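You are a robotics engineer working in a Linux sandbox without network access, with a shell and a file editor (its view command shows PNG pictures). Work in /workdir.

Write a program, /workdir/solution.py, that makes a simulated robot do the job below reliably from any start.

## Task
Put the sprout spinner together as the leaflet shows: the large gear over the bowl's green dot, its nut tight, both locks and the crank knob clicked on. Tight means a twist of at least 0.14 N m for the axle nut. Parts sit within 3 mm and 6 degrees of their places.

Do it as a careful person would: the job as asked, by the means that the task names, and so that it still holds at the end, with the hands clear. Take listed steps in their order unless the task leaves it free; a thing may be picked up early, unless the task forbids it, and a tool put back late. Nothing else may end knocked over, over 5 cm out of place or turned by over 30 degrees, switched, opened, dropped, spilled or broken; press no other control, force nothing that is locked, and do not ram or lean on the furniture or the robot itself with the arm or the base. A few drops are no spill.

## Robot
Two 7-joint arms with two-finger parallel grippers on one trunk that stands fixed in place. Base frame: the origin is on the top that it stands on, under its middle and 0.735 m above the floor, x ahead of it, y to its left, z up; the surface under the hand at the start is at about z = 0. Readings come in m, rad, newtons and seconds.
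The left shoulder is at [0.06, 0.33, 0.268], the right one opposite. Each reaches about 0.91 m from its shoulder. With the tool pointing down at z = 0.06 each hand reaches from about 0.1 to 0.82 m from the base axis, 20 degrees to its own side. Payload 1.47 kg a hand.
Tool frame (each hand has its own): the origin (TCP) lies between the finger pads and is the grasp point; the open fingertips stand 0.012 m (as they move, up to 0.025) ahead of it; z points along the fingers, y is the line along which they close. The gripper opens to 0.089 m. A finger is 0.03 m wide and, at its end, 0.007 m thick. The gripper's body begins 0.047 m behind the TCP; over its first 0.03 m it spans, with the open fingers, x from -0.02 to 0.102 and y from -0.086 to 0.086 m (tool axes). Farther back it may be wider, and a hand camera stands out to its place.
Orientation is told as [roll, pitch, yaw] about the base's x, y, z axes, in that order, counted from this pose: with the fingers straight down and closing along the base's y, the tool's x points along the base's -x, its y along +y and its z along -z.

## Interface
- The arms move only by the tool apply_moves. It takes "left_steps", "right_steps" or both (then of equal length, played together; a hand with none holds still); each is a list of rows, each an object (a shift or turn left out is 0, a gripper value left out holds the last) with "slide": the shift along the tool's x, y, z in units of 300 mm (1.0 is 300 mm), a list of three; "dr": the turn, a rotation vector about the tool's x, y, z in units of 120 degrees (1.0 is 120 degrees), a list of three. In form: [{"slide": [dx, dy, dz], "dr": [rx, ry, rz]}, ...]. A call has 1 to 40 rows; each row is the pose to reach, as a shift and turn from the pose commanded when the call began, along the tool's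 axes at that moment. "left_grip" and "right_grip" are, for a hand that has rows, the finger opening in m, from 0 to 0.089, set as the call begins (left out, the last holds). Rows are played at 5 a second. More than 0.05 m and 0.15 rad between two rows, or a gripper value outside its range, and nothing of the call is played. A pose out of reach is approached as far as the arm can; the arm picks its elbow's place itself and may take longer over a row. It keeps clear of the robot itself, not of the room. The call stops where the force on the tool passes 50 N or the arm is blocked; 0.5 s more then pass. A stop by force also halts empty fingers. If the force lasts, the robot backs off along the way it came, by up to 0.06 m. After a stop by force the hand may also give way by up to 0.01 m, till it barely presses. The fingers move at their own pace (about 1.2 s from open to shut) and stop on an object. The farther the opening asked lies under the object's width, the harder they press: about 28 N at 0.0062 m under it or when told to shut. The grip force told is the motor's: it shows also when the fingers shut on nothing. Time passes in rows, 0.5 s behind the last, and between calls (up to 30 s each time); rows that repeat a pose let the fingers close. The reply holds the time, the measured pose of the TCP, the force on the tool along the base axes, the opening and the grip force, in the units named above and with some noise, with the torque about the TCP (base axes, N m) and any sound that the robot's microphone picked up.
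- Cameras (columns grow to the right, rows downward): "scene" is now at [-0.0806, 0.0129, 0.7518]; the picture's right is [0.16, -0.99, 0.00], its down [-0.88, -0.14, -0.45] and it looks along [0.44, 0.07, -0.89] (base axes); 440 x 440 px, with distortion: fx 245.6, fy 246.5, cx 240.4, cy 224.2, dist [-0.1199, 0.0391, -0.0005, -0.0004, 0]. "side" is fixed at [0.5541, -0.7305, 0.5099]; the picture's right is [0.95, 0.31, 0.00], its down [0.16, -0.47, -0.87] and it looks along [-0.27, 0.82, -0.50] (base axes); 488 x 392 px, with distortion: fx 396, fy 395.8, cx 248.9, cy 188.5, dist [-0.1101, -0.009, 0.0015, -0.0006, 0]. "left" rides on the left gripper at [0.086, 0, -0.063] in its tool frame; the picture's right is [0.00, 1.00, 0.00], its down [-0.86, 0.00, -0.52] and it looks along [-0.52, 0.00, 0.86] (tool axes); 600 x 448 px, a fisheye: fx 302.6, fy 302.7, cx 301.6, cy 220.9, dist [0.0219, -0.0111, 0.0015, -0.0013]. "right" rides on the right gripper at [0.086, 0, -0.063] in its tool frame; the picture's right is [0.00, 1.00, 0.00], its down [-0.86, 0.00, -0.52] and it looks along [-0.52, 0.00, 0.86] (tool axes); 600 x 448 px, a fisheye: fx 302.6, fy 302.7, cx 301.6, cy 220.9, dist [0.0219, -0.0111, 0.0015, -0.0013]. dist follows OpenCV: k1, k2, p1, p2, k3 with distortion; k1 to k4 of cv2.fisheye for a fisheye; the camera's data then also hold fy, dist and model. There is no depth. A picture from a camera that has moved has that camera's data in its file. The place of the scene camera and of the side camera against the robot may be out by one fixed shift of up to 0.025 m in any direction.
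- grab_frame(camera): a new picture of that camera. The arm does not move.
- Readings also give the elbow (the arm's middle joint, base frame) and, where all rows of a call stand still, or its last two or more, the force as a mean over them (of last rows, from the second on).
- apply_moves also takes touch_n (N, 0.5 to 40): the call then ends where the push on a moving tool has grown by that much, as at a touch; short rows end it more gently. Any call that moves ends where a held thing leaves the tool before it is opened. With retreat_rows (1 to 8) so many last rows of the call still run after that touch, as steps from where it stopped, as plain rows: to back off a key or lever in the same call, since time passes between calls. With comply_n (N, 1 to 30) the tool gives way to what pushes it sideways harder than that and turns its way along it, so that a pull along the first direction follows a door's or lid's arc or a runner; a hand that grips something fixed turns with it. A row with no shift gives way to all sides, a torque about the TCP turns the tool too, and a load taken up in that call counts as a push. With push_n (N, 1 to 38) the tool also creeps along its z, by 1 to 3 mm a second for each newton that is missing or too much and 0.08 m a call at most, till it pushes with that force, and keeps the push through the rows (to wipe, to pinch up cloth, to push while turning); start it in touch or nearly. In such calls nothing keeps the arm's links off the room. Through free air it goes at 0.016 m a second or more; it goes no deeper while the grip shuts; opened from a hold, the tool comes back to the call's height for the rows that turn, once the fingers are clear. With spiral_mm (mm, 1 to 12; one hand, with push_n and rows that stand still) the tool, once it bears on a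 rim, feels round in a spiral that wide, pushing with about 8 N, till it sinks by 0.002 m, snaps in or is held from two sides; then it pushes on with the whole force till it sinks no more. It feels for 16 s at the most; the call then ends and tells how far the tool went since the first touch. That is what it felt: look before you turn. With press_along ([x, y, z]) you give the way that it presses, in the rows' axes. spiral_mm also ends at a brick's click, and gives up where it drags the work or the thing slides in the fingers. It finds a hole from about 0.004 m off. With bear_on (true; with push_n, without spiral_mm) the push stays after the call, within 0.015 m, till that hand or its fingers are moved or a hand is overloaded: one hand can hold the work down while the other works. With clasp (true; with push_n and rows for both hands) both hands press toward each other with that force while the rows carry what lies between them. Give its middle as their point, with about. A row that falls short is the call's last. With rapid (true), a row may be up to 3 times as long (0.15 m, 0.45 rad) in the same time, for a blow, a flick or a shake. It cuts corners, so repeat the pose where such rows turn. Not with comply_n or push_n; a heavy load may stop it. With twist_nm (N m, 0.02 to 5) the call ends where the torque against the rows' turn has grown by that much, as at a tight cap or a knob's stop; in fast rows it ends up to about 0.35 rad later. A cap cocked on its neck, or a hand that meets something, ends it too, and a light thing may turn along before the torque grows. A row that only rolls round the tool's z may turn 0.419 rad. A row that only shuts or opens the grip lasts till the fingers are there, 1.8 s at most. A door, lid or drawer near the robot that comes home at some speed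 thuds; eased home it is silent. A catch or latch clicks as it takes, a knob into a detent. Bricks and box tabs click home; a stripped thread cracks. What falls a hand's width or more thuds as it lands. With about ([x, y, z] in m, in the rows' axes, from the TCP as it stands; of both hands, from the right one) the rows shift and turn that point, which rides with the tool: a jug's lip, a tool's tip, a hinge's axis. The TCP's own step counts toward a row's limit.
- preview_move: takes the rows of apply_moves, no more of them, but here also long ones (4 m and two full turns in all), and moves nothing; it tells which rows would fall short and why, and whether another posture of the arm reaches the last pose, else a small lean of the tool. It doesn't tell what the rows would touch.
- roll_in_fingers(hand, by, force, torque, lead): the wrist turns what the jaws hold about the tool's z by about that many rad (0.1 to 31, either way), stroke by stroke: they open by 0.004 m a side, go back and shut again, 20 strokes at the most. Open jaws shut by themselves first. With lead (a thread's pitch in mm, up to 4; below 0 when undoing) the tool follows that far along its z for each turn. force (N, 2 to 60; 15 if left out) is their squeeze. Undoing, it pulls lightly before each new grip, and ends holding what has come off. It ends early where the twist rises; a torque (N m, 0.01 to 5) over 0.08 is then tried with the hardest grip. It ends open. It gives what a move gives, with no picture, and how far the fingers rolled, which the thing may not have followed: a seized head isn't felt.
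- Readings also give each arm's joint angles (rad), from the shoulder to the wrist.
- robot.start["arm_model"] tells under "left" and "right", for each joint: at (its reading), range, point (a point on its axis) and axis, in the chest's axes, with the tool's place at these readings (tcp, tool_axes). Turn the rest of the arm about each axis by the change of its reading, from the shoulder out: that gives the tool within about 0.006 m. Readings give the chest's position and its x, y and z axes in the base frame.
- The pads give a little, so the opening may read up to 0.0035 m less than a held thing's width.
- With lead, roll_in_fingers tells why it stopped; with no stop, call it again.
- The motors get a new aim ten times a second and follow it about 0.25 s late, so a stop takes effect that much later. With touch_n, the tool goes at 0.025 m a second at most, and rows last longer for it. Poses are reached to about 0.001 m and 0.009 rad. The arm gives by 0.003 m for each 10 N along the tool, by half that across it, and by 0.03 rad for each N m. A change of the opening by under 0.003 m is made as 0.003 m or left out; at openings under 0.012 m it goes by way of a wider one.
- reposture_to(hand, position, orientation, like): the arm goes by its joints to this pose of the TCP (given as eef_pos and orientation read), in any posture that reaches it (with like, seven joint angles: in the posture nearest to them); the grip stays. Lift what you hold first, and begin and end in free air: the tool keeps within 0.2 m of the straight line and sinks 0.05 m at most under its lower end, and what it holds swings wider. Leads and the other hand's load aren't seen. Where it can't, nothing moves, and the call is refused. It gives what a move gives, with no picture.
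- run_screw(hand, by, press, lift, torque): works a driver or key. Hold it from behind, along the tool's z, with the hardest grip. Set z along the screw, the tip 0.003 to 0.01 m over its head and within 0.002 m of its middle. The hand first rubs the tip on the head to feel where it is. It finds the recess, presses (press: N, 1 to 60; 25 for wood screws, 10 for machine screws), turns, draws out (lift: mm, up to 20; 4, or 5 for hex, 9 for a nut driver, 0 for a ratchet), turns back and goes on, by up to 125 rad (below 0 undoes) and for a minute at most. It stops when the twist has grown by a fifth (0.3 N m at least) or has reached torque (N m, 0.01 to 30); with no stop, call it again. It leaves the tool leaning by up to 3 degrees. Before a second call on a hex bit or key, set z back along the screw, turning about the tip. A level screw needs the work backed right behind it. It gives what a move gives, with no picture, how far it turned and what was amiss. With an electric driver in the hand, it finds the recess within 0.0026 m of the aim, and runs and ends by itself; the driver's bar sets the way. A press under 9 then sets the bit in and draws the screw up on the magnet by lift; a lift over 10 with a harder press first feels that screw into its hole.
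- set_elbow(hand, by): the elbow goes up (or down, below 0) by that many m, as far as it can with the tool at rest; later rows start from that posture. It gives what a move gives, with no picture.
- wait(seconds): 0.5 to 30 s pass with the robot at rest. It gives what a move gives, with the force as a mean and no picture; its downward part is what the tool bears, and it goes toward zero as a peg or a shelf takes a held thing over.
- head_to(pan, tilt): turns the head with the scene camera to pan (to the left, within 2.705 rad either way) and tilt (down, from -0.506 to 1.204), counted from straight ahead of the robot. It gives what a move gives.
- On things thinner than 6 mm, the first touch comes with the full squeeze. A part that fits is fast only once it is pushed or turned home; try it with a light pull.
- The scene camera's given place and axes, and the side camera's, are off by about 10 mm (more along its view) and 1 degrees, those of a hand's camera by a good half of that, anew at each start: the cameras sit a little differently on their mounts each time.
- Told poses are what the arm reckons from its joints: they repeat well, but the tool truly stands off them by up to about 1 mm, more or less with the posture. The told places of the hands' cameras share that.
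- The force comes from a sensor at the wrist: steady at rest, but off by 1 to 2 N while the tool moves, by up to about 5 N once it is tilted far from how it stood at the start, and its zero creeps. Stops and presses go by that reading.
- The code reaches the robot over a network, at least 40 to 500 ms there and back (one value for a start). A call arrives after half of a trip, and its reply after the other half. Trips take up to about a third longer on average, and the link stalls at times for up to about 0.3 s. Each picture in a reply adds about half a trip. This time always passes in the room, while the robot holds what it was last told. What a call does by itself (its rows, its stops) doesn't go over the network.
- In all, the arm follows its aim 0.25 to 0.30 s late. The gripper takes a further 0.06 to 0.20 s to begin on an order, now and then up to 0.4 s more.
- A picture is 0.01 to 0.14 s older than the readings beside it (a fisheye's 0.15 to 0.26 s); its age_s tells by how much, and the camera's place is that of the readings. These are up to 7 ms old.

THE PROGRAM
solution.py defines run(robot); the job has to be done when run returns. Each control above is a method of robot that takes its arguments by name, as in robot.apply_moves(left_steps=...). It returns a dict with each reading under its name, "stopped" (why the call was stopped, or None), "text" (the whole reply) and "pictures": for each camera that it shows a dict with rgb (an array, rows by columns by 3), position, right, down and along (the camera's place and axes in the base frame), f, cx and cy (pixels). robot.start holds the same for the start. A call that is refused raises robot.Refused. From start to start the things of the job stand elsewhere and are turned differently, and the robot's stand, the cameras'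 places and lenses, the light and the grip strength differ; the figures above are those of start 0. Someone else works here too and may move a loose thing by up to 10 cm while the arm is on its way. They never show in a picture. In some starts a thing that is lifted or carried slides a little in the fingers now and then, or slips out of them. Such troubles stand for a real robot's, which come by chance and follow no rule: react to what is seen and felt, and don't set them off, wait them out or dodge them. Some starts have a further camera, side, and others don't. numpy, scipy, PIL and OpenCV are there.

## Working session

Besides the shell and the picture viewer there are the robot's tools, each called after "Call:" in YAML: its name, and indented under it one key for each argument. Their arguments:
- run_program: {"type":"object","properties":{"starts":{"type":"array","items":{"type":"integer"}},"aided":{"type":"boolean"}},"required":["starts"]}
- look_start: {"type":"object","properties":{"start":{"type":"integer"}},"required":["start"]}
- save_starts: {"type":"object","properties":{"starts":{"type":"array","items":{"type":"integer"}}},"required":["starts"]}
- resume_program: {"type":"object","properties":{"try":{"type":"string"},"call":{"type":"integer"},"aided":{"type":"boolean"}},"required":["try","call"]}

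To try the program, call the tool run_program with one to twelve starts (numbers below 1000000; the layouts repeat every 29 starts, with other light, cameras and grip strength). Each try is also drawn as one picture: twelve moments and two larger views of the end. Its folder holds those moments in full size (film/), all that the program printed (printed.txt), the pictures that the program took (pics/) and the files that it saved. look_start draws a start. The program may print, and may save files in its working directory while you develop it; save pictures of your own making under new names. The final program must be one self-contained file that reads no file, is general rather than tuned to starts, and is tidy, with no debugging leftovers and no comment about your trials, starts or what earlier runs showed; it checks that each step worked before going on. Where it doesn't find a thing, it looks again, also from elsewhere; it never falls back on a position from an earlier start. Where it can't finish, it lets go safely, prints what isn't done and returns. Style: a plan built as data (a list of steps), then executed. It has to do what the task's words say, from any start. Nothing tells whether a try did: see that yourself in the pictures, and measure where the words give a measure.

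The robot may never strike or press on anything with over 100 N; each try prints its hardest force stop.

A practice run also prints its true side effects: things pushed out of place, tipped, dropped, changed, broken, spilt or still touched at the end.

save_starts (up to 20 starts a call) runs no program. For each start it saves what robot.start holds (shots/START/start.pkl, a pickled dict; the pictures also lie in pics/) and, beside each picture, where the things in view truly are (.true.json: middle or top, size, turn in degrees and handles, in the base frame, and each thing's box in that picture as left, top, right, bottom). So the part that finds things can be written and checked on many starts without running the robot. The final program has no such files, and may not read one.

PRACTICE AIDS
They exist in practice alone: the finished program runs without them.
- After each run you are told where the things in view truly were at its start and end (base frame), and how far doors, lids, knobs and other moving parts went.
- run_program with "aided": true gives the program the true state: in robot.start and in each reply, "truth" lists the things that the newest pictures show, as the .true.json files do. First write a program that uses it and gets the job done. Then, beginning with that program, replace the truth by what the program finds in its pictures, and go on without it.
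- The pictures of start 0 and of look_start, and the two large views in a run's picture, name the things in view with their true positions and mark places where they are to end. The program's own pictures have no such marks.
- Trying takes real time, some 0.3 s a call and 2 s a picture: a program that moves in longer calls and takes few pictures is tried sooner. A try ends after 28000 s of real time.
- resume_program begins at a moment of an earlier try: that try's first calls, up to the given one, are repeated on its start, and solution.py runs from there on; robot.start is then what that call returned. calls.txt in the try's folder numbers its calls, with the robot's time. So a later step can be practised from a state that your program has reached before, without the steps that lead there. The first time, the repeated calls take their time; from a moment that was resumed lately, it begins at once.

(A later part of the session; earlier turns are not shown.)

```bash
cd /workdir; cp -r dev/src dev/src_024; grep -l CRASH runs/024_*/printed.txt; cat dev/src/85_handling.py
```

```text
# ---------------------------------------------------------------- handling parts

GUARD_FORCE, LIGHT_PUSH = 6, 4
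NUT_TORQUE, NUT_LEAD, NUT_LEAST_TURNS = 0.19, 1.0, 3


@dataclass(frozen=True)
class Seat:
    """Where and how a part is fitted: on which `host`, and `at` which place of it in millimetres.

    `heights` are those of the part's foot above the table, in millimetres: where it clears all that is mounted, where
    it may first touch, and where pushing lightly leaves it. `sweep` is how many degrees it is turned to and fro to
    find its way in. `finish` makes it fast and lets go of it, which takes it down by `travel` more.
    """
    kind: Kind
    host: Kind
    at: tuple
    heights: tuple
    finish: object
    sweep: float = 0
    travel: float = 0

    @property
    def tolerance(self):
        """How far off its height the part may seem, and still be in and not caught on something."""
        return min((self.heights[1] - self.heights[2]) / 2, 4.5) * MM

    def pose(self, space):
        host = levelled(space.mounted_part(self.host).pose)
        T = host @ shift(np.array([*self.at, self.heights[2]]) * MM - host[2, 3] * Z)
        return meshed(T, space.mounted_part(SMALL_GEAR).pose) if self.kind is LARGE_GEAR else T

    def site(self, space):
        return Site(self.pose(space), (self.heights[0] - self.heights[2]) * MM, self.sweep * DEG, self.finish is screw_tight)


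def meshed(large, small):
    """The large gear's pose, turned so that its teeth pass between those of the small one."""
    toward = angle_about(Z, X, place_of(large - small))
    phase = (yaw_of(small) - toward) * SMALL_GEAR.teeth + (yaw_of(large) - toward - math.pi) * LARGE_GEAR.teeth
    return large @ spin(Z, wrap(math.pi - phase) / LARGE_GEAR.teeth)


def pick_up(space, thing, arm, tool):
    kind, grip, lift = thing.kind, inverse(thing.pose) @ tool, present_site(space, thing).lift
    arm.set_fingers(ajar(kind))
    space.travel(arm, backed(tool), [tool])
    found = fit(kind, thing.pose, [view_of(space, thing, space.snap(arm))], slack(1, 0.3, 1, 0.5), (4, *FINE))
    if found.quality < 0.2 or length(carry(found.pose, kind.middle) - thing.middle) > 4 * MM:
        raise Trouble(f'the {kind.name} is no longer where it was')
    tool, thing.pose = found.pose @ grip, found.pose
    if arm.feel_to(tool @ shift(-0.012 * Z), 5 * MM, GUARD_FORCE) or arm.feel_to(tool, 2 * MM, GUARD_FORCE):
        space.setbacks.append((arm, backed(tool)))
        raise Trouble(f'the fingers met something on their way to the {kind.name}')
    arm.settle(tool)
    arm.set_fingers(0)
    if not -3.5 * MM < arm.gap - shut(kind) < 2.5 * MM:
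        space.setbacks.append((arm, backed(tool)))
        raise Trouble(f'the fingers did not shut on the {kind.name} as they should')
    arm.load, arm.hold, arm.grip = thing, centred(kind, inverse(arm.tool) @ thing.pose), grip
    if arm.feel_to(shift(lift * Z) @ arm.tool, 5 * MM, 2 * GUARD_FORCE):
        raise Trouble(f'the {kind.name} does not lift')


def centred(kind, hold):
    """A part's pose in the tool, as the pads leave it: its band midway between them and flat against them."""
    band = np.array([*kind.band.at, np.mean(kind.band.z)]) * MM
    flat = unit(axis_of(hold) * [1, 0, 1])
    R = Rotation.from_rotvec(np.cross(axis_of(hold), flat)).as_matrix() @ hold[:3, :3]
    if kind.eared:
        R = turn(flat, wrap(angle_about(flat, R[:, 1], Y), math.pi)) @ R
    return pose(R, carry(hold, band) * [1, 0, 1] - R @ band)


def check_hold(arm, view):
    """Corrects the pose of the held part by what the hand's own camera shows of it, by much only on good evidence.

    The part can slide down and swing between the pads, but only a large one shows its swing.
    """
    thing, closing = arm.load, arm.tool[:3, 1]
    axes = np.c_[np.cross(closing, axis_of(thing.pose)), closing, axis_of(thing.pose)]

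    def moved(aside, down, swing, reaches):
        leeway = np.array([aside, 0.1, down, 0.1, 0.2 if thing.kind.small else swing, 2 if thing.kind.teeth else 1e-3])
        return fit(thing.kind, thing.pose, [view], leeway * np.repeat([MM, DEG], 3), (*reaches, *FINE), axes)

    near, far = moved(0.7, 0.8, 1, (4,)), moved(1, 4, 4, (12, 8, 5))
    found = far if far.quality > 1.3 * near.quality else near
    if found.quality > PLAUSIBLE:
        thing.pose, arm.hold = found.pose, inverse(arm.tool) @ found.pose


def placings(space, arm, site):
    """The poses that the held part may have at a site, and a cost for each."""
    kind = arm.load.kind
    frames = alike(kind, site.pose)
    if kind not in (LID, LARGE_GEAR):
        frames = frames @ spin(Z, angle_about(Z, arm.grip[:3, 1], Y))
    return frames, site.costs(space, arm.load, [arm], frames @ arm.grip)[0]


def carry_to(space, arm, site):
    """Brings the held part to above a site, and gives the pose that it is to have there."""
    frames, costs = placings(space, arm, site)
    above = shift(site.lift * Z) @ frames @ inverse(arm.hold)
    space.reach_best([(arm, above, costs)], then=lambda tool: [shift(-site.lift * Z) @ tool, backed(tool)])
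    return frames[np.argmin([arm.miss(tool) for tool in above])]


def let_go(arm):
    """Opens the fingers a little, draws the hand back along them, and opens them wide."""
    thing, arm.load = arm.load, None
    arm.set_fingers(ajar(thing.kind) if thing else min(arm.gap + 12 * MM, WIDEST))
    arm.feel_to(backed(arm.tool), 5 * MM, 2 * GUARD_FORCE)
    arm.set_fingers(WIDEST)


def put_down(space, arm, site):
    target = carry_to(space, arm, site)
    check_hold(arm, space.snap(arm))
    tool = target @ inverse(arm.hold)
    if not arm.feel_to(shift(6 * MM * Z) @ tool, 5 * MM, GUARD_FORCE):
        arm.feel_to(shift(-4 * MM * Z) @ tool, 0.8 * MM, 2)
    let_go(arm)


def move_spinner(space, T):
    """Slides and turns all that is mounted so that the spinner's body comes to a pose, or to that pose turned round."""
    body = spinner_body(space).pose
    motion = shift(place_of(T - body) * [1, 1, 0]) @ about(place_of(body), spin(Z, wrap(yaw_of(T) - yaw_of(body), math.pi)))
    for thing in space.mounted:
        thing.pose = motion @ thing.pose


def spinner_body(space):
    """The part to know the spinner's place by: its lid if that is on, and else its bowl."""
    return [thing for thing in space.mounted if thing.kind.eared][-1]


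def check_spinner(space, view):
    """Tells whether a view shows the spinner where it was, and corrects its place a little, the more the steeper the view."""
    body = spinner_body(space)
    found = fit(body.kind, body.pose, [view_of(space, body, view)], slack(1.5, 0.7, 0.1, 0.5), (5, *FINE))
    change = untwist(inverse(body.pose) @ found.pose)
    if found.quality < LIKELY or found.share_seen < 0.1 or length(change[:2]) > 3.5 * MM:
        return False
    trust = 0.7 * ramp(unit(view.eye - carry(body.pose, body.kind.rings[0].centre))[2], 0.25, 0.6)
    move_spinner(space, body.pose @ twist(trust * change))
    return True


def find_spinner(space):
    """Finds the spinner anew with a free hand."""
    body, top = spinner_body(space), [thing for thing in space.mounted if thing.kind.radius > 0.05][-1]
    for search in (False, True, True):
        if search:
            view, centre = look_at(space, top.middle, 0.36, from_above, top), top.middle
            for _, place in sightings(top.kind, [view], centre - 0.2, centre + 0.2, top.pose[2, 3] + top.kind.rings[0].z * MM)[:1]:
                move_spinner(space, shift(place - centre) @ body.pose)
        views = [view_of(space, body, view) for view in look_twice(space, body)]
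        found = refine(body.kind, scan(body.kind, [body.pose], views, 2.5 * MM), views, slack(3, 0.1, 0.1, 10))
        if found.quality > PLAUSIBLE:
            return move_spinner(space, found.pose)
    raise Trouble('the spinner is not in sight')


def find_crank_pin(space):
    """Sets the turn of the large gear from pictures that show its crank pin beyond doubt."""
    gear, views = space.mounted_part(LARGE_GEAR), []
    for lean in (0.15, 0, 0.35, -0.3):
        view = look_at(space, carry(gear.pose, np.r_[CRANK, 21] * MM), 0.16, from_near(Z + lean * gear.pose[:3, 0]), gear)
        views.append(view_of(space, gear, view))
        found = refine(LARGE_GEAR, gear.pose, views, slack(1, 0.5, 0.5, 5), rough=False)
        if found.quality < PLAUSIBLE:
            find_spinner(space)
            views.clear()
            continue
        second, best = np.sort(mark_evidence(LARGE_GEAR, found.pose, views)[1])[-2:]
        if best > max(1.5, 1.4 * second):
            gear.pose = levelled(found.pose)
            return
    if not space.on_spinner(next_part(space, KNOB)):
        raise Trouble('the crank pin does not show')


def slide_on(arm, seat, target):
    """Lowers the held part onto its seat, feeling for the way in where it does not go by itself; False if there is none."""
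    def tool_at(height):
        return shift(Z * (height - target[2, 3])) @ target @ inverse(arm.hold)

    def short():
        return arm.load.pose[2, 3] - target[2, 3]

    def turn_to(angle):
        now = angle_about(Z, tool_at(0)[:3, 1], arm.tool[:3, 1])
        arm.press(LIGHT_PUSH, list(about(place_of(target), spin(Z, np.linspace(0, angle - now, 11)[1:])) @ arm.tool))

    ready = tool_at(seat.heights[1] * MM + 4 * MM)
    arm.go(tool_at(arm.load.pose[2, 3]))
    if arm.feel_to(ready, 5 * MM, GUARD_FORCE):
        return False
    arm.settle(ready)
    arm.feel_to(tool_at(target[2, 3] - MM), MM, 3)
    turning = [functools.partial(turn_to, share * seat.sweep * DEG) for share in (0.5, 1, 0.3, -0.4, -1, 0) if seat.kind.teeth]
    spiral = functools.partial(arm.press, 10, spiral_mm=4)
    for tactic in [functools.partial(arm.press, LIGHT_PUSH), *turning, spiral, *turning]:
        before = short()
        tactic()
        while -7 * MM < short() < before - 1.5 * MM:
            before = short()
            arm.press(LIGHT_PUSH)
        if short() < seat.tolerance:
            return short() > -7 * MM
    return False


def rest(space, arm):
    arm.press(8)
    let_go(arm)


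def push_till_click(space, arm, thing, forces):
    """Pushes ever harder till one more part has clicked on. The push leans toward the arm's base, since the arm gives
    outward, and toward the middle of the bowl, which would else tip."""
    outward = (thing.middle - space.mounted[0].middle) * [1, 1, 0]
    lean = 0.2 * arm.tool[2, 2] * unit((thing.middle - arm.base) * [1, 1, 0]) - 0.15 * unit(outward) * ramp(length(outward), 0.06, 0.09)
    before = space.link.clicks
    for force in forces:
        if space.link.clicks <= before:
            arm.press(force, lean=lean)


def push_with_fingertips(space, thing):
    tools = pose(turn(Z, circle(24)) @ FINGERS_DOWN, carry(thing.pose, thing.kind.height * Z) + (fingertip(0) + 0.035) * Z)
    arm = space.reach_best([(arm, tools, 0) for arm in space.arms], then=lambda tool: [shift(-0.035 * Z) @ tool])
    start = min(tools, key=arm.miss)
    arm.set_fingers(0)
    arm.settle(start)
    if arm.feel_to(shift(-0.04 * Z) @ start, 2 * MM, 3):
        push_till_click(space, arm, thing, (18, 25, 33))
    arm.go(start)
    arm.set_fingers(WIDEST)


def click(space, arm):
    """Pushes the part home: in the grip, and then with the shut fingertips on its top if it is not fast."""
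    thing, wanted = arm.load, space.clicks_wanted + 1
    if space.link.clicks < wanted:
        push_till_click(space, arm, thing, (14, 18, 22))
    let_go(arm)
    for _ in range(2):
        if space.link.clicks < wanted:
            push_with_fingertips(space, thing)
    if space.link.clicks < wanted:
        raise Trouble(f'the {thing.kind.name} does not click')


def secure(space):
    """Clicks on again any part that was heard to pop off."""
    for thing in [thing for thing in space.mounted if thing.kind in CLICKING] * 2:
        if space.link.clicks < space.clicks_wanted:
            push_with_fingertips(space, thing)
    if space.link.clicks < space.clicks_wanted:
        raise Trouble('a part that was clicked on has come loose')


def screw_tight(space, arm):
    """Turns the nut down till it takes the torque. One that binds within its first turns is undone again."""
    arm.load, rolled = None, 0
    for _ in range(4):
        text = arm.command('roll_in_fingers', hand=arm.name, by=25, lead=NUT_LEAD, torque=NUT_TORQUE)['text']
        rolled += float(re.search(r'fingers rolled: *([-\d.]+)', text)[1])
        if 'rose to the torque' in text and rolled > NUT_LEAST_TURNS * 2 * math.pi:
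            return let_go(arm)
    arm.command('roll_in_fingers', hand=arm.name, by=-min(rolled + 3, 25), lead=-NUT_LEAD)
    raise Trouble('the nut does not screw down tight')


def seated_fit(space, thing):
    """The fit of a mounted part in new pictures, which is higher up if the part has caught on something."""
    views = [view_of(space, thing, view) for view in look_twice(space, thing)]
    found = refine(thing.kind, thing.pose, views, slack(1, 0.7, 0.5, 5), rough=False)
    raised = max((refine(thing.kind, shift(height * MM * Z) @ thing.pose, views, slack(1.5, 2, 2, 5), rough=False)
                  for height in (6, 10, 14, 19)), key=lambda other: other.quality)
    return raised if raised.quality > max(1.25 * found.quality, PLAUSIBLE) else found


def inspect(space, thing, dragged):
    """Looks whether a part that counts as mounted sits in its place, and makes it a loose part again if not."""
    for searched in (dragged, True):
        if searched:
            with contextlib.suppress(Trouble):
                find_spinner(space)
        found = seated_fit(space, thing)
        if found.quality > 0.2 and length(place_of(found.pose - thing.pose)) < 3.5 * MM:
            if thing.kind.eared:
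                move_spinner(space, found.pose)
            thing.pose = pose(turn(Z, yaw_of(found.pose)), place_of(thing.pose))
            return
    space.mounted.remove(thing)
    thing.pose, thing.fallen = (found.pose, False) if found.quality > PLAUSIBLE else (thing.pose, True)
    raise Trouble(f'the {thing.kind.name} does not sit in its place')


def fetch(space, seat):
    """Gets a part into a hand with a grip that suits its seat, by way of the table where it needs a new grip."""
    thing = next_part(space, seat.kind, place_of(seat.pose(space)))
    thing.tries -= 1
    for _ in range(4):
        locate(space, thing)
        seat_site = seat.site(space)
        arm, tool, site = next_move(space, thing, seat_site)
        pick_up(space, thing, arm, tool)
        if site is seat_site:
            return arm
        put_down(space, arm, site)
    raise Trouble(f'the {seat.kind.name} was put down too often')


def aim(space, arm, seat):
    """Brings the held part to above its seat, checks on both, and gives the pose that the part is to have."""
    for searched in (False, True):
        target = inverse(seat.pose(space)) @ carry_to(space, arm, seat.site(space))
        view = space.snap(arm)
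        check_hold(arm, view)
        if check_spinner(space, view) or searched:
            return seat.pose(space) @ target
        find_spinner(space)


def lift_clear(arm):
    arm.feel_to(shift(max(0.135 - arm.load.bottom, 0.01) * Z) @ arm.tool, 5 * MM, 2 * GUARD_FORCE)


def mount(space, seat):
    """Brings a part to its seat, fits it and checks it: by sight, unless its click or its torque has told."""
    secure(space)
    if seat.kind is KNOB:
        find_crank_pin(space)
    arm = fetch(space, seat)
    thing = arm.load
    for last in (False, True):
        target = aim(space, arm, seat)
        if slide_on(arm, seat, target):
            break
        lift_clear(arm)
        if last:
            raise Trouble(f'the {seat.kind.name} does not go onto its seat')
    drag = place_of(thing.pose - target) * [1, 1, 0]
    dragged = length(drag) > 2.5 * MM
    if dragged and seat.host is not LARGE_GEAR:
        move_spinner(space, shift(drag) @ spinner_body(space).pose)
    seat.finish(space, arm)
    thing.pose = pose(turn(Z, yaw_of(thing.pose)), place_of(seat.pose(space)) - seat.travel * MM * Z)
    space.mounted.append(thing)
    if seat.finish is rest:
        inspect(space, thing, dragged)
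    elif dragged:
        with contextlib.suppress(Trouble):
            find_spinner(space)


def withdraw(space):
    """Takes both hands well away from the spinner."""
    secure(space)
    for arm in space.arms:
        if not space.make_way(arm, np.array([[*space.mounted[0].middle, 0.16]])):
            print(f'The {arm.name} hand stays near the spinner.')


def recover(space):
    """Leaves both hands empty and clear, with what they held lying on the table."""
    for arm in space.arms:
        if arm.load:
            lift_clear(arm)
            put_down(space, arm, min(resting_sites(space, arm.load),
                                     key=lambda site: placings(space, arm, site)[1].min() + 2 * tilt_of(site.pose)))
        elif space.room and arm.gap < WIDEST - 4 * MM:
            let_go(arm)


def give_up(space):
    """Sets down whatever is still held: on a free spot or else straight below."""
        recover(space)
    for arm in space.arms:
        if arm.load:
            with contextlib.suppress(Trouble):
                arm.feel_to(shift(-arm.load.bottom * Z) @ arm.tool, 3 * MM, 3)
                let_go(arm)
```

```bash
cd /workdir; cat dev/src/75_grips.py dev/src/30_parts.py
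```

```text
# ---------------------------------------------------------------- planning grips

BACK_OFF, LIFT = 0.065, 0.05
RELAY_COST = 4.0
TOPPLING = 115 * DEG


def shut(kind):
    return kind.band.width * MM


def ajar(kind):
    return min(shut(kind) + 12 * MM, WIDEST)


def leaning_grips(kind, lean):
    """The best grips with the tool at one lean to the part's axis, for several heights of the fingertips above what
    the part stands or lies on. Each is a tool pose in the part's frame and a cost for how poorly it holds."""
    contact = np.linspace([*kind.band.at, kind.band.z[0]], [*kind.band.at, kind.band.z[1]], 41) * MM
    tip, R = fingertip(shut(kind)), turn(Y, lean) @ FINGERS_DOWN
    aside, depth = np.array(list(itertools.product(np.arange(-14, 14.1), np.arange(0, 12, 0.5)))).T * MM
    tools = pose(R, contact[20] - apply(R, aside[:, None] * X + (tip - depth)[:, None] * Z))
    x, _, z = np.moveaxis(carry(inverse(tools), contact), -1, 0)
    inset = np.min([PAD_HALF_WIDTH - abs(x), tip - z, z - tip + PAD_LENGTH], 0)
    held = ramp(inset, 0, 5 * MM).mean(1) * length(contact[-1] - contact[0])
    cost = np.where(held > 1.2 * MM, 7 * MM / (held + 1e-9), np.inf) + 25 * abs(aside)
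    way_in = np.concatenate([finger_balls(ajar(kind)) - [0, 0, back, 0] for back in np.linspace(0, BACK_OFF, 9)])
    for balls, least, good in ((finger_balls(shut(kind)), -1, -0.9), (way_in, 1, 2.5), (np.array(BODY) * MM, 8, 15)):
        cost += tightness((kind.distance(carry(tools, balls[:, :3])) - balls[:, 3]).min(1), least * MM, good * MM)
    corners = carry(tools, np.array([[side * PAD_HALF_WIDTH, 0, tip] for side in (-1, 1)]))
    standing = (corners[..., 2] if math.cos(lean) > 0 else kind.height - corners[..., 2]).min(1)
    lying = kind.radius - (corners[..., 0] * np.sign(R[0, 2])).max(1)
    choices = [np.where((standing > a * MM) & (lying > b * MM), cost, np.inf)
               for a in (-np.inf, 1.6, 2.6, 4.5) for b in (-np.inf, 1.6, 3, 5)]
    return [(tools[i], cost[i]) for i in sorted({choice.argmin() for choice in choices if np.isfinite(choice.min())})]


@functools.cache
def grips(kind):
    leans = np.arange(-180, 180, 15) if kind.small else np.arange(-52.5, 53, 7.5)
    tools, costs = map(np.array, zip(*(grip for lean in leans for grip in leaning_grips(kind, lean * DEG))))
    if kind.eared:
        return np.concatenate([tools, about(np.r_[kind.band.at, 0] * MM, spin(Z, math.pi)) @ tools]), np.tile(costs, 2)
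    return tools, costs


def alike(kind, T):
    """The poses of a part that are as good as this one for taking hold of it."""
    if kind is LARGE_GEAR:
        return T @ spin(Z, circle(kind.teeth))
    return T[None] if kind.eared else squared(T) @ spin(Z, circle(24 if abs(T[2, 2]) > 0.5 else 72))


def hand_cost(space, thing, tools):
    """A cost for how little room a hand has to shut on a thing at these tool poses, and to come and go."""
    fingers = np.concatenate([finger_balls(shut(thing.kind)), finger_balls(ajar(thing.kind))])
    way_in = np.concatenate([finger_balls(ajar(thing.kind))[::2] - [0, 0, back, 0] for back in (0.012, 0.03, BACK_OFF)])
    body = np.concatenate([np.array(BODY) * MM - [0, 0, back, 0] for back in (0, BACK_OFF)])

    def over_table(poses):
        balls = np.concatenate([finger_balls(ajar(thing.kind)), body[:len(BODY)]])
        return np.where((poses[:, 2, :3] @ balls[:, :3].T + poses[:, 2, 3:] > balls[:, 3]).all(1), 0, np.inf)

    def room_for(balls, least, good):
        return lambda poses: space.tightness(space.clearance(moved_balls(poses, balls), [thing], good), least, good)

    return screened(tools, over_table, room_for(body, 8 * MM, 22 * MM), room_for(fingers, MM, 3 * MM),
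                    room_for(way_in, 2 * MM, 6 * MM))


def arm_cost(space, arm, gap, tools, detours):
    """A cost for how hard it is for an arm to be at these tool poses, and to go from there to each of their detours."""
    def cramp(q):
        return 2 * space.tightness(space.arm_clearance(arm, q, gap), LEAST_CLEARANCE, 0.04)

    q = arm.chain.postures(tools)
    cost = screened(q, arm.chain.strain, cramp)
    for detour in detours:
        possible = np.isfinite(cost)
        if possible.any():
            there = arm.chain.postures(detour(tools[possible]))
            jump = np.where(abs(there - q[possible]).max(1) < 1.2, 0, np.inf)
            cost[possible] += jump + 0.3 * screened(there, arm.chain.strain, cramp)
    return cost + space.misgivings(arm, backed(tools))


def backed(tools):
    return tools @ shift(-BACK_OFF * Z)


@dataclass
class Site:
    """A pose in which a part is to be taken or put down.

    `lift` is how far straight above it the part is carried, `sweep` how far it is turned to and fro there, and
    `upright` whether the tool has to be along the part's axis.
    """
    pose: np.ndarray
    lift: float = LIFT
    sweep: float = 0.0
    upright: bool = False

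    def costs(self, space, thing, arms, tools):
        """For each of the arms, a cost for holding the thing here at each of these tool poses."""
        turns = [about(place_of(self.pose), spin(Z, side * self.sweep)) for side in (-1, 1) if self.sweep]

        def along_axis(poses):
            off = length(carry(inverse(poses), place_of(self.pose) + np.outer([0, 0.04], Z))[..., :2]).max(1)
            return np.where(off < 3 * MM, 0, np.inf) if self.upright else 0.6 * np.arccos(np.clip(-poses[:, 2, 2], -1, 1))

        hand = screened(tools, along_axis, *[lambda poses, motion=motion: hand_cost(space, thing, motion @ poses) / (1 + len(turns))
                                            for motion in [pose(), *turns]])
        detours = [backed] + [motion.__matmul__ for motion in [shift(self.lift * Z), *turns]]
        costs, possible = np.tile(hand, (len(arms), 1)), np.isfinite(hand)
        for arm, cost in zip(arms, costs):
            cost[possible] += arm_cost(space, arm, ajar(thing.kind), tools[possible], detours) if possible.any() else 0
        return costs

    def table(self, space, thing):
        """For each arm and each of the part's grips, the least cost here and the tool pose that has it."""
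        tools = alike(thing.kind, self.pose)[:, None] @ grips(thing.kind)[0]
        costs = self.costs(space, thing, space.arms, tools.reshape(-1, 4, 4)).reshape(2, *tools.shape[:2])
        return costs.min(1), tools[costs.argmin(1), np.arange(tools.shape[1])]


def free_spots(space, thing):
    """Level places with room for a thing and the hand round it: one near the thing, and one that both arms reach well."""
    places = GROUND[(abs(GROUND[..., 0] - 0.32) < 0.14) & (abs(GROUND[..., 1]) < 0.6)]
    places = places[abs(board_distance(space.boards, places)) > thing.kind.extent + 0.012]
    room = np.min([space.room.distance(places + 0.02 * Z)] + [
        length((places - other.middle)[:, :2]) - other.kind.extent
        for other in space.parts + space.fixtures[1:] if other is not thing], 0) - thing.kind.extent
    reach = np.array([abs(length(places - arm.base) - 0.38) for arm in space.arms])
    spots = []
    for remoteness in (reach.min(0) + 0.5 * length(places - thing.middle), reach.max(0)):
        cost = 0.25 * tightness(room, 0.015, 0.08) + remoteness
        if np.isfinite(cost.min(initial=np.inf)):
            spots.append(places[cost.argmin()])
    return [spot + ground_at(space.boards, spot) * Z for spot in spots]


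def resting_sites(space, thing):
    """Ways to put a thing down for a new grip. One that is upside down can be tipped so that it settles on its side."""
    kind = thing.kind
    attitudes = [turn(Z, yaw) for yaw in circle(8 if kind.eared else 1) if kind is not KNOB]
    tilts = [tilt * DEG for tilt in kind.lying[:1]] + [TOPPLING] * (kind in (LOCK, NUT, KNOB) and tilt_of(thing.pose) > TOPPLING)
    attitudes += [attitude(tilt, azimuth) for tilt in tilts for azimuth in circle(8)]
    return [Site(resting_pose(kind, R, spot * [1, 1, 0], spot[2])) for spot in free_spots(space, thing) for R in attitudes]


def present_site(space, thing):
    """The site where a thing is now, with a lift that takes it clear of the spinner if it is on or in that."""
    return Site(thing.pose, max(0.135 - thing.bottom, 0.03) if space.on_spinner(thing) else LIFT)


def next_move(space, thing, seat):
    """The first move of the cheapest way to the seat: the arm, its tool pose on the thing, and the site to take it to."""
    hold_cost = grips(thing.kind)[1]
    (here, tools), there = present_site(space, thing).table(space, thing), seat.table(space, thing)[0]
    sites, onward = [seat], [there]
    if (here + hold_cost + there).min() > RELAY_COST + (hold_cost + there).min() + 2:
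        rests = resting_sites(space, thing)
        tables = np.array([site.table(space, thing)[0] for site in rests]).reshape(-1, *there.shape)
        to_go = (tables + hold_cost + there).min((1, 2)) + RELAY_COST
        between = (tables[:, None] + hold_cost + tables).min((2, 3)) + RELAY_COST
        for _ in range(2):
            to_go = np.minimum(to_go, (between + to_go).min(1, initial=np.inf))
        sites, onward = sites + rests, onward + list(tables + to_go[:, None, None])
    total = here + hold_cost + np.array(onward)
    if not np.isfinite(total.min()):
        raise Trouble(f'no grip on the {thing.kind.name} leads to its seat')
    site, arm, grip = np.unravel_index(total.argmin(), total.shape)
    return space.arms[arm], tools[arm, grip], sites[site]
# ---------------------------------------------------------------- the parts

@dataclass(frozen=True)
class Ring:
    """A level circular edge, in millimetres, notched to some `depth` if it has `teeth`."""
    z: float
    r: float
    at: tuple = (0, 0)
    teeth: int = 0
    depth: float = 0

    @property
    def centre(self):
        return np.array([*self.at, self.z]) * MM

    def outline(self):
        """Points on the edge, and the stretch of edge that each stands for."""
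        if self.teeth:
            angles = (np.arange(self.teeth)[:, None] + [-0.35, -0.25, -0.1, 0.1, 0.25, 0.35]).ravel() / self.teeth
            radii = self.r - self.depth * np.tile([1, 0.55, 0, 0, 0.55, 1], self.teeth)
        else:
            angles = np.linspace(0, 1, 4 * math.ceil(2 + 1.5 * math.sqrt(self.r)), endpoint=False)
            radii = np.full(len(angles), self.r)
        corners = self.centre + radii[:, None] * heading(2 * math.pi * angles) * MM
        stretches = np.roll(corners, -1, 0) - corners
        return corners + stretches / 2 * bool(self.teeth), stretches


@dataclass(frozen=True)
class Band:
    """The stretch of a part that the fingers close on, in millimetres."""
    z: tuple
    width: float
    at: tuple = (0, 0)


@dataclass(frozen=True, eq=False)
class Kind:
    """The shape of a part, upright as in the finished spinner, with the origin in the middle of its foot.

    `marks` are spots of another colour (x, y, z, radius) that tell which way the part is turned. `lying` are the tilts,
    in degrees, at which it can rest on its side.
    """
    name: str
    colour: str
    solids: tuple
    band: Band = None
    rings: tuple = ()
    metal: tuple = ()
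    marks: tuple = ()
    lying: tuple = ()
    eared: bool = False

    def skin(self):
        """Points on the part's edges, as balls without a size."""
        points = np.concatenate([s.rims[0].reshape(-1, 3) for s in self.solids + self.metal])
        return np.c_[points, np.zeros(len(points))]

    def height(self):
        return max(s.z[1] for s in self.solids) * MM

    def middle(self):
        return Z * self.height / 2

    def radius(self):
        return max(max(s.r) for s in self.solids) * MM

    def extent(self):
        return length(self.skin[:, :3] - self.middle).max()

    @property
    def small(self):
        return self.radius < 0.02

    @property
    def teeth(self):
        return max([ring.teeth for ring in self.rings], default=0)

    def distance(self, points):
        return np.min([s.distance(points) for s in self.solids + self.metal], 0)

    def shows(self, points, eye):
        """Which points on the part the part itself does not hide from the eye."""
        sight = points + np.array([2.5, 5, 9, 14, 22])[:, None, None] * MM * unit(eye - points)
        return np.all([solid.distance(sight) > -0.4 * MM for solid in self.solids], (0, 1))


EARS = ((92, 0), (-92, 0))
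AXLE = (0, -48)
CRANK = (25, 0)
GREEN_DOT = np.array([0, -72, 44]) * MM
BOWL_MOUTH = rod(85, 85.5, 73)

BOWL = Kind('bowl', 'white',
            (rod(0, 85.5, 64, 79, wall=5.3), *[rod(79.5, 85.5, 0.5, at=(x, 0), core=(12, 11)) for x in (-90, 90)]),
            rings=(Ring(85.5, 79), Ring(85.5, 73.7)),
            metal=tuple(rod(85.5, 103, 3.75, at=ear) for ear in EARS), eared=True)
BASKET = Kind('basket', 'green', (rod(0, 60, 56, 67, wall=4), rod(0, 4, 56), rod(0, 20, 8.8), rod(20, 26, 4.3)),
              Band((5, 20), 17.6), rings=(Ring(60, 67), Ring(60, 63.3), Ring(20, 9)))
DISC = Kind('drive disc', 'white', (rod(6, 10, 67), rod(0, 6, 60), rod(10, 20, 7.5)),
            Band((22, 46), 9.4), rings=(Ring(9.8, 67), Ring(45.8, 4.7)), metal=(rod(20, 46, 4.6),))
LID = Kind('lid', 'blue',
           (rod(0, 2.4, 79), rod(2.4, 4, 79, 77.6), rod(4, 29, 1, at=(0, 33), core=(24, 5)),
            *[rod(0, 4, 11, at=ear) for ear in EARS], rod(0, 4, 0.5, core=(88, 8.5))),
           Band((6, 29), 12, at=(0, 33)), rings=(Ring(4, 5.5), *[Ring(4, 4.7, ear) for ear in EARS]),
           metal=(rod(4, 17.5, 5, at=AXLE), rod(17.5, 29, 3.4, at=AXLE)), marks=((*AXLE, 19, 4.5),), eared=True)
LOCK = Kind('lock', 'red', (rod(0, 18, 9), rod(18, 20, 9, 7.3)),
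            Band((0, 18), 18), rings=(Ring(18, 9), Ring(20, 7.3), Ring(0, 9), Ring(0, 4.5)), lying=(90,))
SMALL_GEAR = Kind('small gear', 'yellow', (rod(0, 8, 14.5), rod(8, 19, 9.4)), Band((8, 19), 18.8), lying=(112,),
                  rings=(Ring(19, 9.4), Ring(19, 4.5), Ring(0, 5), *[Ring(z, 15, teeth=10, depth=5.4) for z in (0, 8)]))
LARGE_GEAR = Kind('large gear', 'orange', (rod(0, 8, 37), rod(8, 14, 11)), Band((0, 8), 74.4),
                  rings=(Ring(14, 11), Ring(14, 5), Ring(0, 5.5), *[Ring(z, 37.3, teeth=28, depth=5.2) for z in (0, 8)]),
                  metal=(rod(8, 21, 3, at=CRANK),), marks=((*CRANK, 10, 2.8), (*CRANK, 21, 3)))
NUT = Kind('nut', 'white', (rod(12, 24.3, 12.3), rod(24.3, 26, 12.3, 11), rod(0, 12, 6.75)),
           Band((12, 24.3), 24.8), rings=(Ring(24.3, 12.3), Ring(12, 12.3), Ring(0, 6.75), Ring(0, 3.6)), lying=(90, 65))
KNOB = Kind('knob', 'black', (rod(0, 10, 6.75), rod(10, 28, 6.75, 9.3), rod(28, 39, 9.3, 9.5), rod(39, 44, 9.5, 6.5)),
            Band((25, 40), 19), lying=(90,))
PARTS = (BOWL, BASKET, LID, LARGE_GEAR, DISC, SMALL_GEAR, LOCK, LOCK, NUT, KNOB)
CLICKING = (LOCK, KNOB)


@dataclass(eq=False)
class Thing:
    """A part or a fixture at its pose.

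    The pose of a part that has `fallen` is only a guess. One with no `tries` left is searched for anew.
    """
    kind: Kind
    pose: np.ndarray
    fallen: bool = False
    tries: int = 3

    @property
    def middle(self):
        return carry(self.pose, self.kind.middle)

    @property
    def box(self):
        points = carry(self.pose, self.kind.skin[:, :3])
        return points.min(0), points.max(0)

    @property
    def bottom(self):
        return self.box[0][2]
```

```bash
cd /workdir; cat dev/src/80_looking.py; cat dev/U.py | head -60
```

```text
# ---------------------------------------------------------------- looking

TABLE_LOW, TABLE_HIGH = np.array([-0.06, -1.05]), np.array([0.66, 1.05])
SURE, LIKELY, PLAUSIBLE = 0.42, 0.33, 0.27
STRAIGHT_DOWN = 0.54
SEARCH_RADIUS = 0.13


def from_above(directions):
    return 2 * ramp(directions[:, 2], 0.99, 0.8) + 3 * ramp(directions[:, 2], 0.8, 0.5)


def from_aside(views, point, elevation=52 * DEG):
    """A cost for directions of view that prefers a slant and a new side."""
    def cost(directions):
        nearest = np.max([directions @ unit(view.eye - point) for view in views], 0)
        return 3 * abs(np.arcsin(directions[:, 2]) - elevation) + 6 * ramp(nearest, math.cos(40 * DEG), math.cos(15 * DEG))
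    return cost


def from_near(direction):
    return lambda directions: 8 * (1 - directions @ unit(direction))


def look_at(space, point, distance, preference, thing=None):
    """A picture of a point from whichever free hand gets one most easily, with a `preference` for where from."""
    options = []
    for arm, farther in itertools.product([arm for arm in space.arms if not arm.load], (0, 0.05, 0.11)):
        tools = arm.facing(point, distance + farther, circle(18)[:, None], STRAIGHT_DOWN + 0.27 * np.arange(-3, 3))
        directions = unit(place_of(tools @ arm.lens) - point)
        sight = point + directions[:, None] * np.linspace(0.03, distance, 12)[:, None]
        sight = np.concatenate([sight, np.zeros(sight.shape[:-1] + (1,))], -1)
        free = np.minimum(space.clearance(sight, [thing]), apart(sight, space.columns))
        whim = min(space.failures, 3) * space.dice.random(len(tools))
        options.append((arm, tools, preference(directions) + 15 * farther + 3 * ramp(free, 0.012, 0) + whim))
    return space.snap(space.reach_best(options))


def view_of(space, thing, view):
    """The view less all that may hide the thing: parts mounted after it, and others that are nearer to the camera."""
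    below = (space.mounted if space.on_spinner(thing) else []) + [thing]
    below = below[:below.index(thing) + 1]
    hiders = [other for other in space.parts if other not in below and (
        other in space.mounted and thing in space.mounted or length(other.middle - view.eye) < length(thing.middle - view.eye))]
    bowl = next((other for other in below if other.kind is BOWL), None)
    return view.without(hiders, bowl if bowl is not thing and thing.middle[2] < BOWL.height + 0.01 else None)


def look_twice(space, thing):
    """A picture of a thing from above and one from aside."""
    distance = 0.15 + 0.6 * thing.kind.radius
    views = [look_at(space, thing.middle, distance, from_above, thing)]
    return views + [look_at(space, thing.middle, distance, from_aside(views, thing.middle), thing)]


def photograph_table(space):
    """Overlapping pictures of the whole table, taken from the hands along a line ahead of the robot, each time another."""
    ahead, span, views = next(space.search_lines), GROUND[space.room.table][:, 1], []
    for aside in (0.42, 0.2, 0, -0.2, -0.42):
        point = np.array([ahead, (span.min() + span.max()) / 2 + aside, 0])
        azimuths = (np.arange(-40, 41, 20) + np.array([[0], [180]])).reshape(-1, 1) * DEG
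        options = [(arm, arm.facing(point, 0.44, azimuths, np.array([0.4, STRAIGHT_DOWN])), 0) for arm in space.arms]
        with contextlib.suppress(Blocked):
            views.append(space.snap(space.reach_best(options)))
            views[-1].learn_cast(WORK_STRIP)
    if len(views) < 3:
        raise Trouble('the hands get too few pictures of the table')
    return views


def nearest_views(views, point):
    return sorted(views, key=lambda view: length(view.eye - point) + 1 - view.sees(point + 0.03 * heading(circle(8))).mean())


def promise(space, kind, place):
    """From 0 to 1: less for a place inside something else, behind the arms, or where a close look has led to nothing."""
    looks = sum(length((place - empty)[:2]) < 0.03 for empty in space.empty_places)
    free = ramp(space.room.distance(place[None])[0], -0.012, 0.025) if kind.small else 1
    return free * ramp(place[0], 0, 0.06) * 0.25 ** looks


def take_stock(space, kind):
    """Lists one more loose part of a kind, at a rough pose, if one shows in the pictures of the whole table."""
    views = [view.without(space.parts) for view in space.overview]
    candidates = sorted([(likeness * promise(space, kind, place), place) for likeness, place in
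                         sightings(kind, views, TABLE_LOW, TABLE_HIGH)[:12]], key=lambda candidate: -candidate[0])
    best, best_merit = None, 0.015
    for likeness, place in candidates[:4 if kind.small else 8]:
        if likeness * 0.8 > best_merit:
            found = recognise(kind, place, nearest_views(views, place)[:1], space.boards)
            merit = likeness * found.quality ** 0.7 * (kind.small or kind.colour != 'white' or found.quality > 0.24)
            if merit > best_merit:
                best, best_merit = found, merit
    if best:
        space.parts.append(Thing(kind, best.pose))


def chart_table(space):
    """Finds the boards and the missing parts in the pictures of the whole table, and charts what else stands there."""
    missing = list(PARTS)
    for thing in space.parts:
        missing.remove(thing.kind)
    space.boards = space.boards or find_boards(space.overview, TABLE_LOW, TABLE_HIGH)
    for kind in [kind for kind in missing if not kind.small]:
        take_stock(space, kind)
    space.room = Room(space.overview, space.parts + space.boards, space.room)
    for kind in [kind for kind in missing if kind.small]:
        take_stock(space, kind)


def search_table(space):
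    """Strikes off the loose parts that have no tries left, and looks over the table if any part is missing."""
    for thing in space.loose:
        if thing.tries <= 0:
            space.parts.remove(thing)
            space.empty_places.append(thing.middle)
    if space.room and not space.room.rough and len(space.parts) < len(PARTS):
        space.overview = photograph_table(space)
        chart_table(space)


def first_look(space):
    """Charts the room from the pictures at the start, and then the table from the hands."""
    cameras = {arm.name: arm.camera for arm in space.arms}
    views = [View(picture, cameras.get(name) or Camera(), space.start_balls)
             for name, picture in space.link.robot.start['pictures'].items()]
    for view in views:
        view.learn_cast(WORK_STRIP)
    space.room = Room(views, [])
    for arm in space.arms:
        arm.set_fingers(WIDEST)
    space.overview = photograph_table(space)
    chart_table(space)


def calibrate(space, arm, bowl):
    """Learns how a hand's camera sits on its mount, from pictures of the bowl taken while the hand turns above it."""
    out = (bowl.middle - arm.base) * [1, 1, 0]
    place = arm.base + unit(out) * np.clip(length(out), 0.3, 0.6) + 0.215 * Z
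    azimuths = angle_about(Z, X, -out) + np.array([-2.3, -0.77, 0.77, 2.3]) * np.sign(arm.q[6] or 1)
    stops = [pose(turn(Z, azimuth + np.array([0, -0.2, 0.2])) @ FINGERS_DOWN, place) for azimuth in azimuths]
    views = []
    for tools in stops + [arm.facing(place_of(bowl.pose) + BOWL.height * Z, 0.17, circle(12), STRAIGHT_DOWN)]:
        with contextlib.suppress(Blocked):
            views.append(space.snap(space.reach_best([(arm, tools, 0)])))
    far = [view for view in space.overview if view.camera is arm.camera]
    for group, reaches in ((views, (16, 12, 8, 6, 5)), (views + far, (3, 2, 2, 1.5))):
        bowl.pose = fit(BOWL, bowl.pose, group, slack(8, 0, 0, 5), reaches, camera=arm.camera).pose
        for view in views + far:
            view.mask_robot()
    if len(views) < 3 or min(fit(BOWL, bowl.pose, [view], slack(0.5), (2, 2)).quality for view in views) < PLAUSIBLE:
        arm.camera.mount = pose()
        raise Lost(bowl, f'the {arm.name} camera does not show it where it was')
    return place_of(fit(BOWL, bowl.pose, views, slack(8, 0, 0, 5), FINE).pose)


def calibrate_cameras(space):
    """Calibrates both hands, shifts their told places so that they agree on where the bowl is, and charts the table anew."""
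    bowl = next_part(space, BOWL)
    places = np.array([calibrate(space, arm, bowl) for arm in space.arms])
    if length(places[0] - places[1]) > 6 * MM:
        raise Lost(bowl, 'the hands do not agree on where it is')
    for arm, place in zip(space.arms, places):
        arm.camera.offset = places.mean(0) - place
    space.parts, space.boards = [bowl], []
    chart_table(space)


def next_part(space, kind, near=np.zeros(3)):
    """The loose part of a kind that is nearest to a place. One that is not on the table may have fallen into the spinner."""
    if not any(thing.kind is kind for thing in space.loose):
        if not space.mounted:
            raise Trouble(f'the {kind.name} is not in sight')
        space.parts.append(Thing(kind, shift(0.05 * Z) @ space.mounted[0].pose, fallen=True))
    return min([thing for thing in space.loose if thing.kind is kind], key=lambda thing: length(thing.middle - near))


def fits_nearby(space, thing, views):
    """Fits of a loose part: where it was last seen, anywhere near on the table, and then in or on the spinner."""
    kind, middle = thing.kind, thing.middle
    if thing.bottom > 3 * BOARD_TOP or space.on_spinner(thing):
        yield refine(kind, thing.pose, [view_of(space, thing, view) for view in views], slack(3, 4, 8, 10))
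    others = [other for other in space.parts if other is not thing]
    table = [view.without([other for other in others if other.kind is kind
                           or length(other.middle - view.eye) < length(middle - view.eye)]) for view in views]
    level = min(middle[2], BOARD_TOP + kind.extent) + 3 * MM if kind.height < 0.05 else None
    places = [place for _, place in sightings(kind, table, middle - SEARCH_RADIUS, middle + SEARCH_RADIUS, level)[:3]]
    places.sort(key=lambda place: length(place - middle))
    if not places or length((places[0] - middle)[:2]) > 5 * MM:
        places.insert(0, middle)
    for place in places:
        yield recognise(kind, place, table, space.boards)
    if len(views) > 1 and space.mounted and length((middle - space.mounted[0].middle)[:2]) < 0.1 + SEARCH_RADIUS:
        hiders = [other for other in others if other.kind is kind or other not in space.mounted]
        yield recognise_aloft(kind, space.mounted[0].middle, [view.without(hiders) for view in views])


def best_nearby(space, thing, views):
    """The first sure fit of a loose part or, failing one, the best."""
    best = Fit(thing.pose)
    for found in fits_nearby(space, thing, views):
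        best = max(best, found, key=lambda other: other.quality)
        if best.quality > SURE:
            break
    return best


def check_neighbours(space, thing, views):
    """Brings the poses of the loose parts round a thing up to date."""
    for other in space.loose:
        if other is not thing and length(other.middle - thing.middle) < 0.2:
            showing = [view for view in views if view_of(space, other, view).sees(other.middle)[0]]
            if showing and max(coverage(other.kind, other.pose, view) for view in showing) < 0.3:
                found = best_nearby(space, other, showing)
                if found.quality > SURE:
                    other.pose = found.pose


def locate(space, thing):
    """Sets a loose part's pose from close pictures, looking from farther off while it does not show."""
    kind, distance = thing.kind, 0.15 + 0.6 * thing.kind.radius
    for wider in (0.14 * thing.fallen, 0.1, 0):
        views = []
        for _ in range(2):
            preference = from_aside(views, thing.middle) if views else from_above
            views.append(look_at(space, thing.middle, distance + wider, preference, thing))
            found = best_nearby(space, thing, views)
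            if found.quality > PLAUSIBLE:
                thing.pose, wider = found.pose, 0
        thing.fallen = False
        if found.quality > LIKELY and all(
                fit(kind, thing.pose, [view_of(space, thing, view)], slack(0.5, 0.5), (2, 2)).quality > 0.18 for view in views):
            check_neighbours(space, thing, views)
            return find_open_end(space, thing, views) if kind is LOCK else None
    raise Lost(thing, 'it is not where it was seen')


def find_open_end(space, thing, views):
    """Turns a lock's pose end for end if its bore shows at the top, looking along it if neither end shows."""
    for _ in range(3):
        evidence = hole_evidence(thing.kind, thing.pose, [view_of(space, thing, view) for view in views])
        if abs(evidence) > 0.4:
            thing.pose = thing.pose @ about(thing.kind.middle, spin(X, math.pi * (evidence < 0)))
            return
        axis, fresh = axis_of(thing.pose), from_aside(views, thing.middle, 40 * DEG)
        views.append(look_at(space, thing.middle, 0.15, lambda d: fresh(d) + 8 * (1 - abs(d @ axis)), thing))
    raise Trouble(f'the ends of the {thing.kind.name} cannot be told apart')


def dot_evidence(space, bowl, T, view):
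    """Up to 1 where a view shows the green dot where this pose of the bowl has it, down to -1 where it shows none."""
    spot, outward = carry(T, GREEN_DOT), unit(-T[:3, 1] - 0.18 * Z)
    view = view.without([thing for thing in space.parts if thing is not bowl and dot(thing.middle - spot, outward) > 0])
    patch = carry(T, GREEN_DOT + np.array(list(itertools.product(range(-6, 7, 2), [0], range(-6, 7, 2)))) * MM)
    green = (sample(view.colour('green'), view.project(patch)) > 0.5).mean()
    return view.sees(patch).all() * ramp(unit(view.eye - spot) @ outward, 0.1, 0.4) * (2 * ramp(green, 0.02, 0.2) - 1)


def find_green_dot(space):
    """Finds the bowl, with its pose turned so that the green dot is where GREEN_DOT says."""
    bowl = next_part(space, BOWL)
    locate(space, bowl)
    near, far = sorted([bowl.pose, bowl.pose @ spin(Z, math.pi)], key=lambda T: carry(T, GREEN_DOT)[0])
    evidence = 0
    for T, sign in ((near, 1), (far, -1)):
        view = look_at(space, carry(T, GREEN_DOT), 0.18, from_near(Z - T[:3, 1]), bowl)
        if fit(BOWL, T, [view], slack(1, 0, 0, 1), FINE).quality < 0.2:
            raise Trouble('the bowl is not where it was seen')
        evidence += sign * dot_evidence(space, bowl, T, view)
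        if evidence > 0.6:
            break
    if abs(evidence) < 0.6:
        raise Trouble('the green dot does not show on either side of the bowl')
    bowl.pose, space.mounted = near if evidence > 0 else far, [bowl]
"""U.py batch [step...]: one line for each attempt at a step"""
import sys,re,glob
steps=[int(a) for a in sys.argv[2:]] or range(3,13)
runs=sorted(glob.glob('/workdir/runs/'+sys.argv[1].replace('_','_start')+('' if '_' in sys.argv[1] else '_*')),key=lambda d:int(d.split('start')[-1]))
def err(l):
    m=re.search(r'ERR\[(.*?)\]',l); return '('+' '.join(f'{float(x):.1f}' for x in m[1].split(','))+')' if m else ''
for st in steps:
    for d in runs:
        t=open(d+'/log.txt').read(); m=re.search(rf'=== STEP {st} (.*?) call \d+ t=(\d+)\n(.*?)=== (?:STEP|END).*?t=(\d+)',t,re.S)
        if not m: continue
        o=[]; first=True; cur=''
        for l in m[3].split('\n'):
            if l.startswith('> '): cur=l.split()[1] if l.split()[1] in('slide_on','inspect','pick_up','let_go','find_spinner') else cur; first=first or cur=='inspect' and l.startswith('> inspect')
            if l.startswith('< locate') and 'TROUBLE' not in l: o.append('L'+err(l))
            elif l.startswith('< next_move') and 'TROUBLE' not in l: o.append(re.sub(r' \[.*| SEAT','',l.split(' ',4)[4]).replace('right','R').replace('left','L'))
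            elif l.startswith('< check_hold'): o.append('H'+re.search(r'q (\S+)',l)[1][1:]+'/'+re.search(r'seen (\S+)',l)[1][1:]+err(l))
            elif l.startswith('< check_spinner'): o.append('S'+('' if 'True' in l else '!')+re.search(r'q (\S+)',l)[1][1:]+'/'+re.search(r'seen (\S+)',l)[1][1:]+err(l))
            elif l.startswith('< slide_on') and 'TROUBLE' not in l: o.append(('on' if 'True' in l else 'NOT')+l.split('short')[1].replace(', ',' ').replace(' off ',''))
            elif 'spiral_mm' in l: o.append('SPIRAL'+('-snap' if 'snap' in l else ''))
            elif l.startswith('< find_crank_pin') and 'TROUBLE' not in l: o.append('P'+re.search(r' yaw (\S+)',l)[1]+'/'+(re.search(r'tyaw (\S+)',l) or [0,'?'])[1])
            elif l.startswith(('> push_with','> find_spinner','> recognise_aloft','> photograph')): o.append(l.split()[1].upper()[:9])
            elif l.startswith('CRASH'): o.append('CRASH')
            elif 'heard' in l: o.append(re.search(r'heard: ?(\w+)',l)[1]+'@'+(re.search(r"push_n': (\d+)",l) or [0,'?'])[1])
            elif l.startswith('   refine') and cur=='inspect' and first: o.append('I'+re.search(r'q (\S+)',l)[1][1:]+err(l)); first=False
            elif l.startswith('PRINT') and 'together' not in l: o.append('!!'+l.split(': ',1)[-1][:60])
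            elif 'TROUBLE' in l and 'travel' in l: o.append('~'+l.split('TROUBLE')[1][:50])
        print(f"{['','','','bask','disc','lid','lock1','lock2','sgear','lgear','nut','knob','end'][st]} {d.split('start')[-1]} {int(m[4])-int(m[2])}s",' '.join(o))
```

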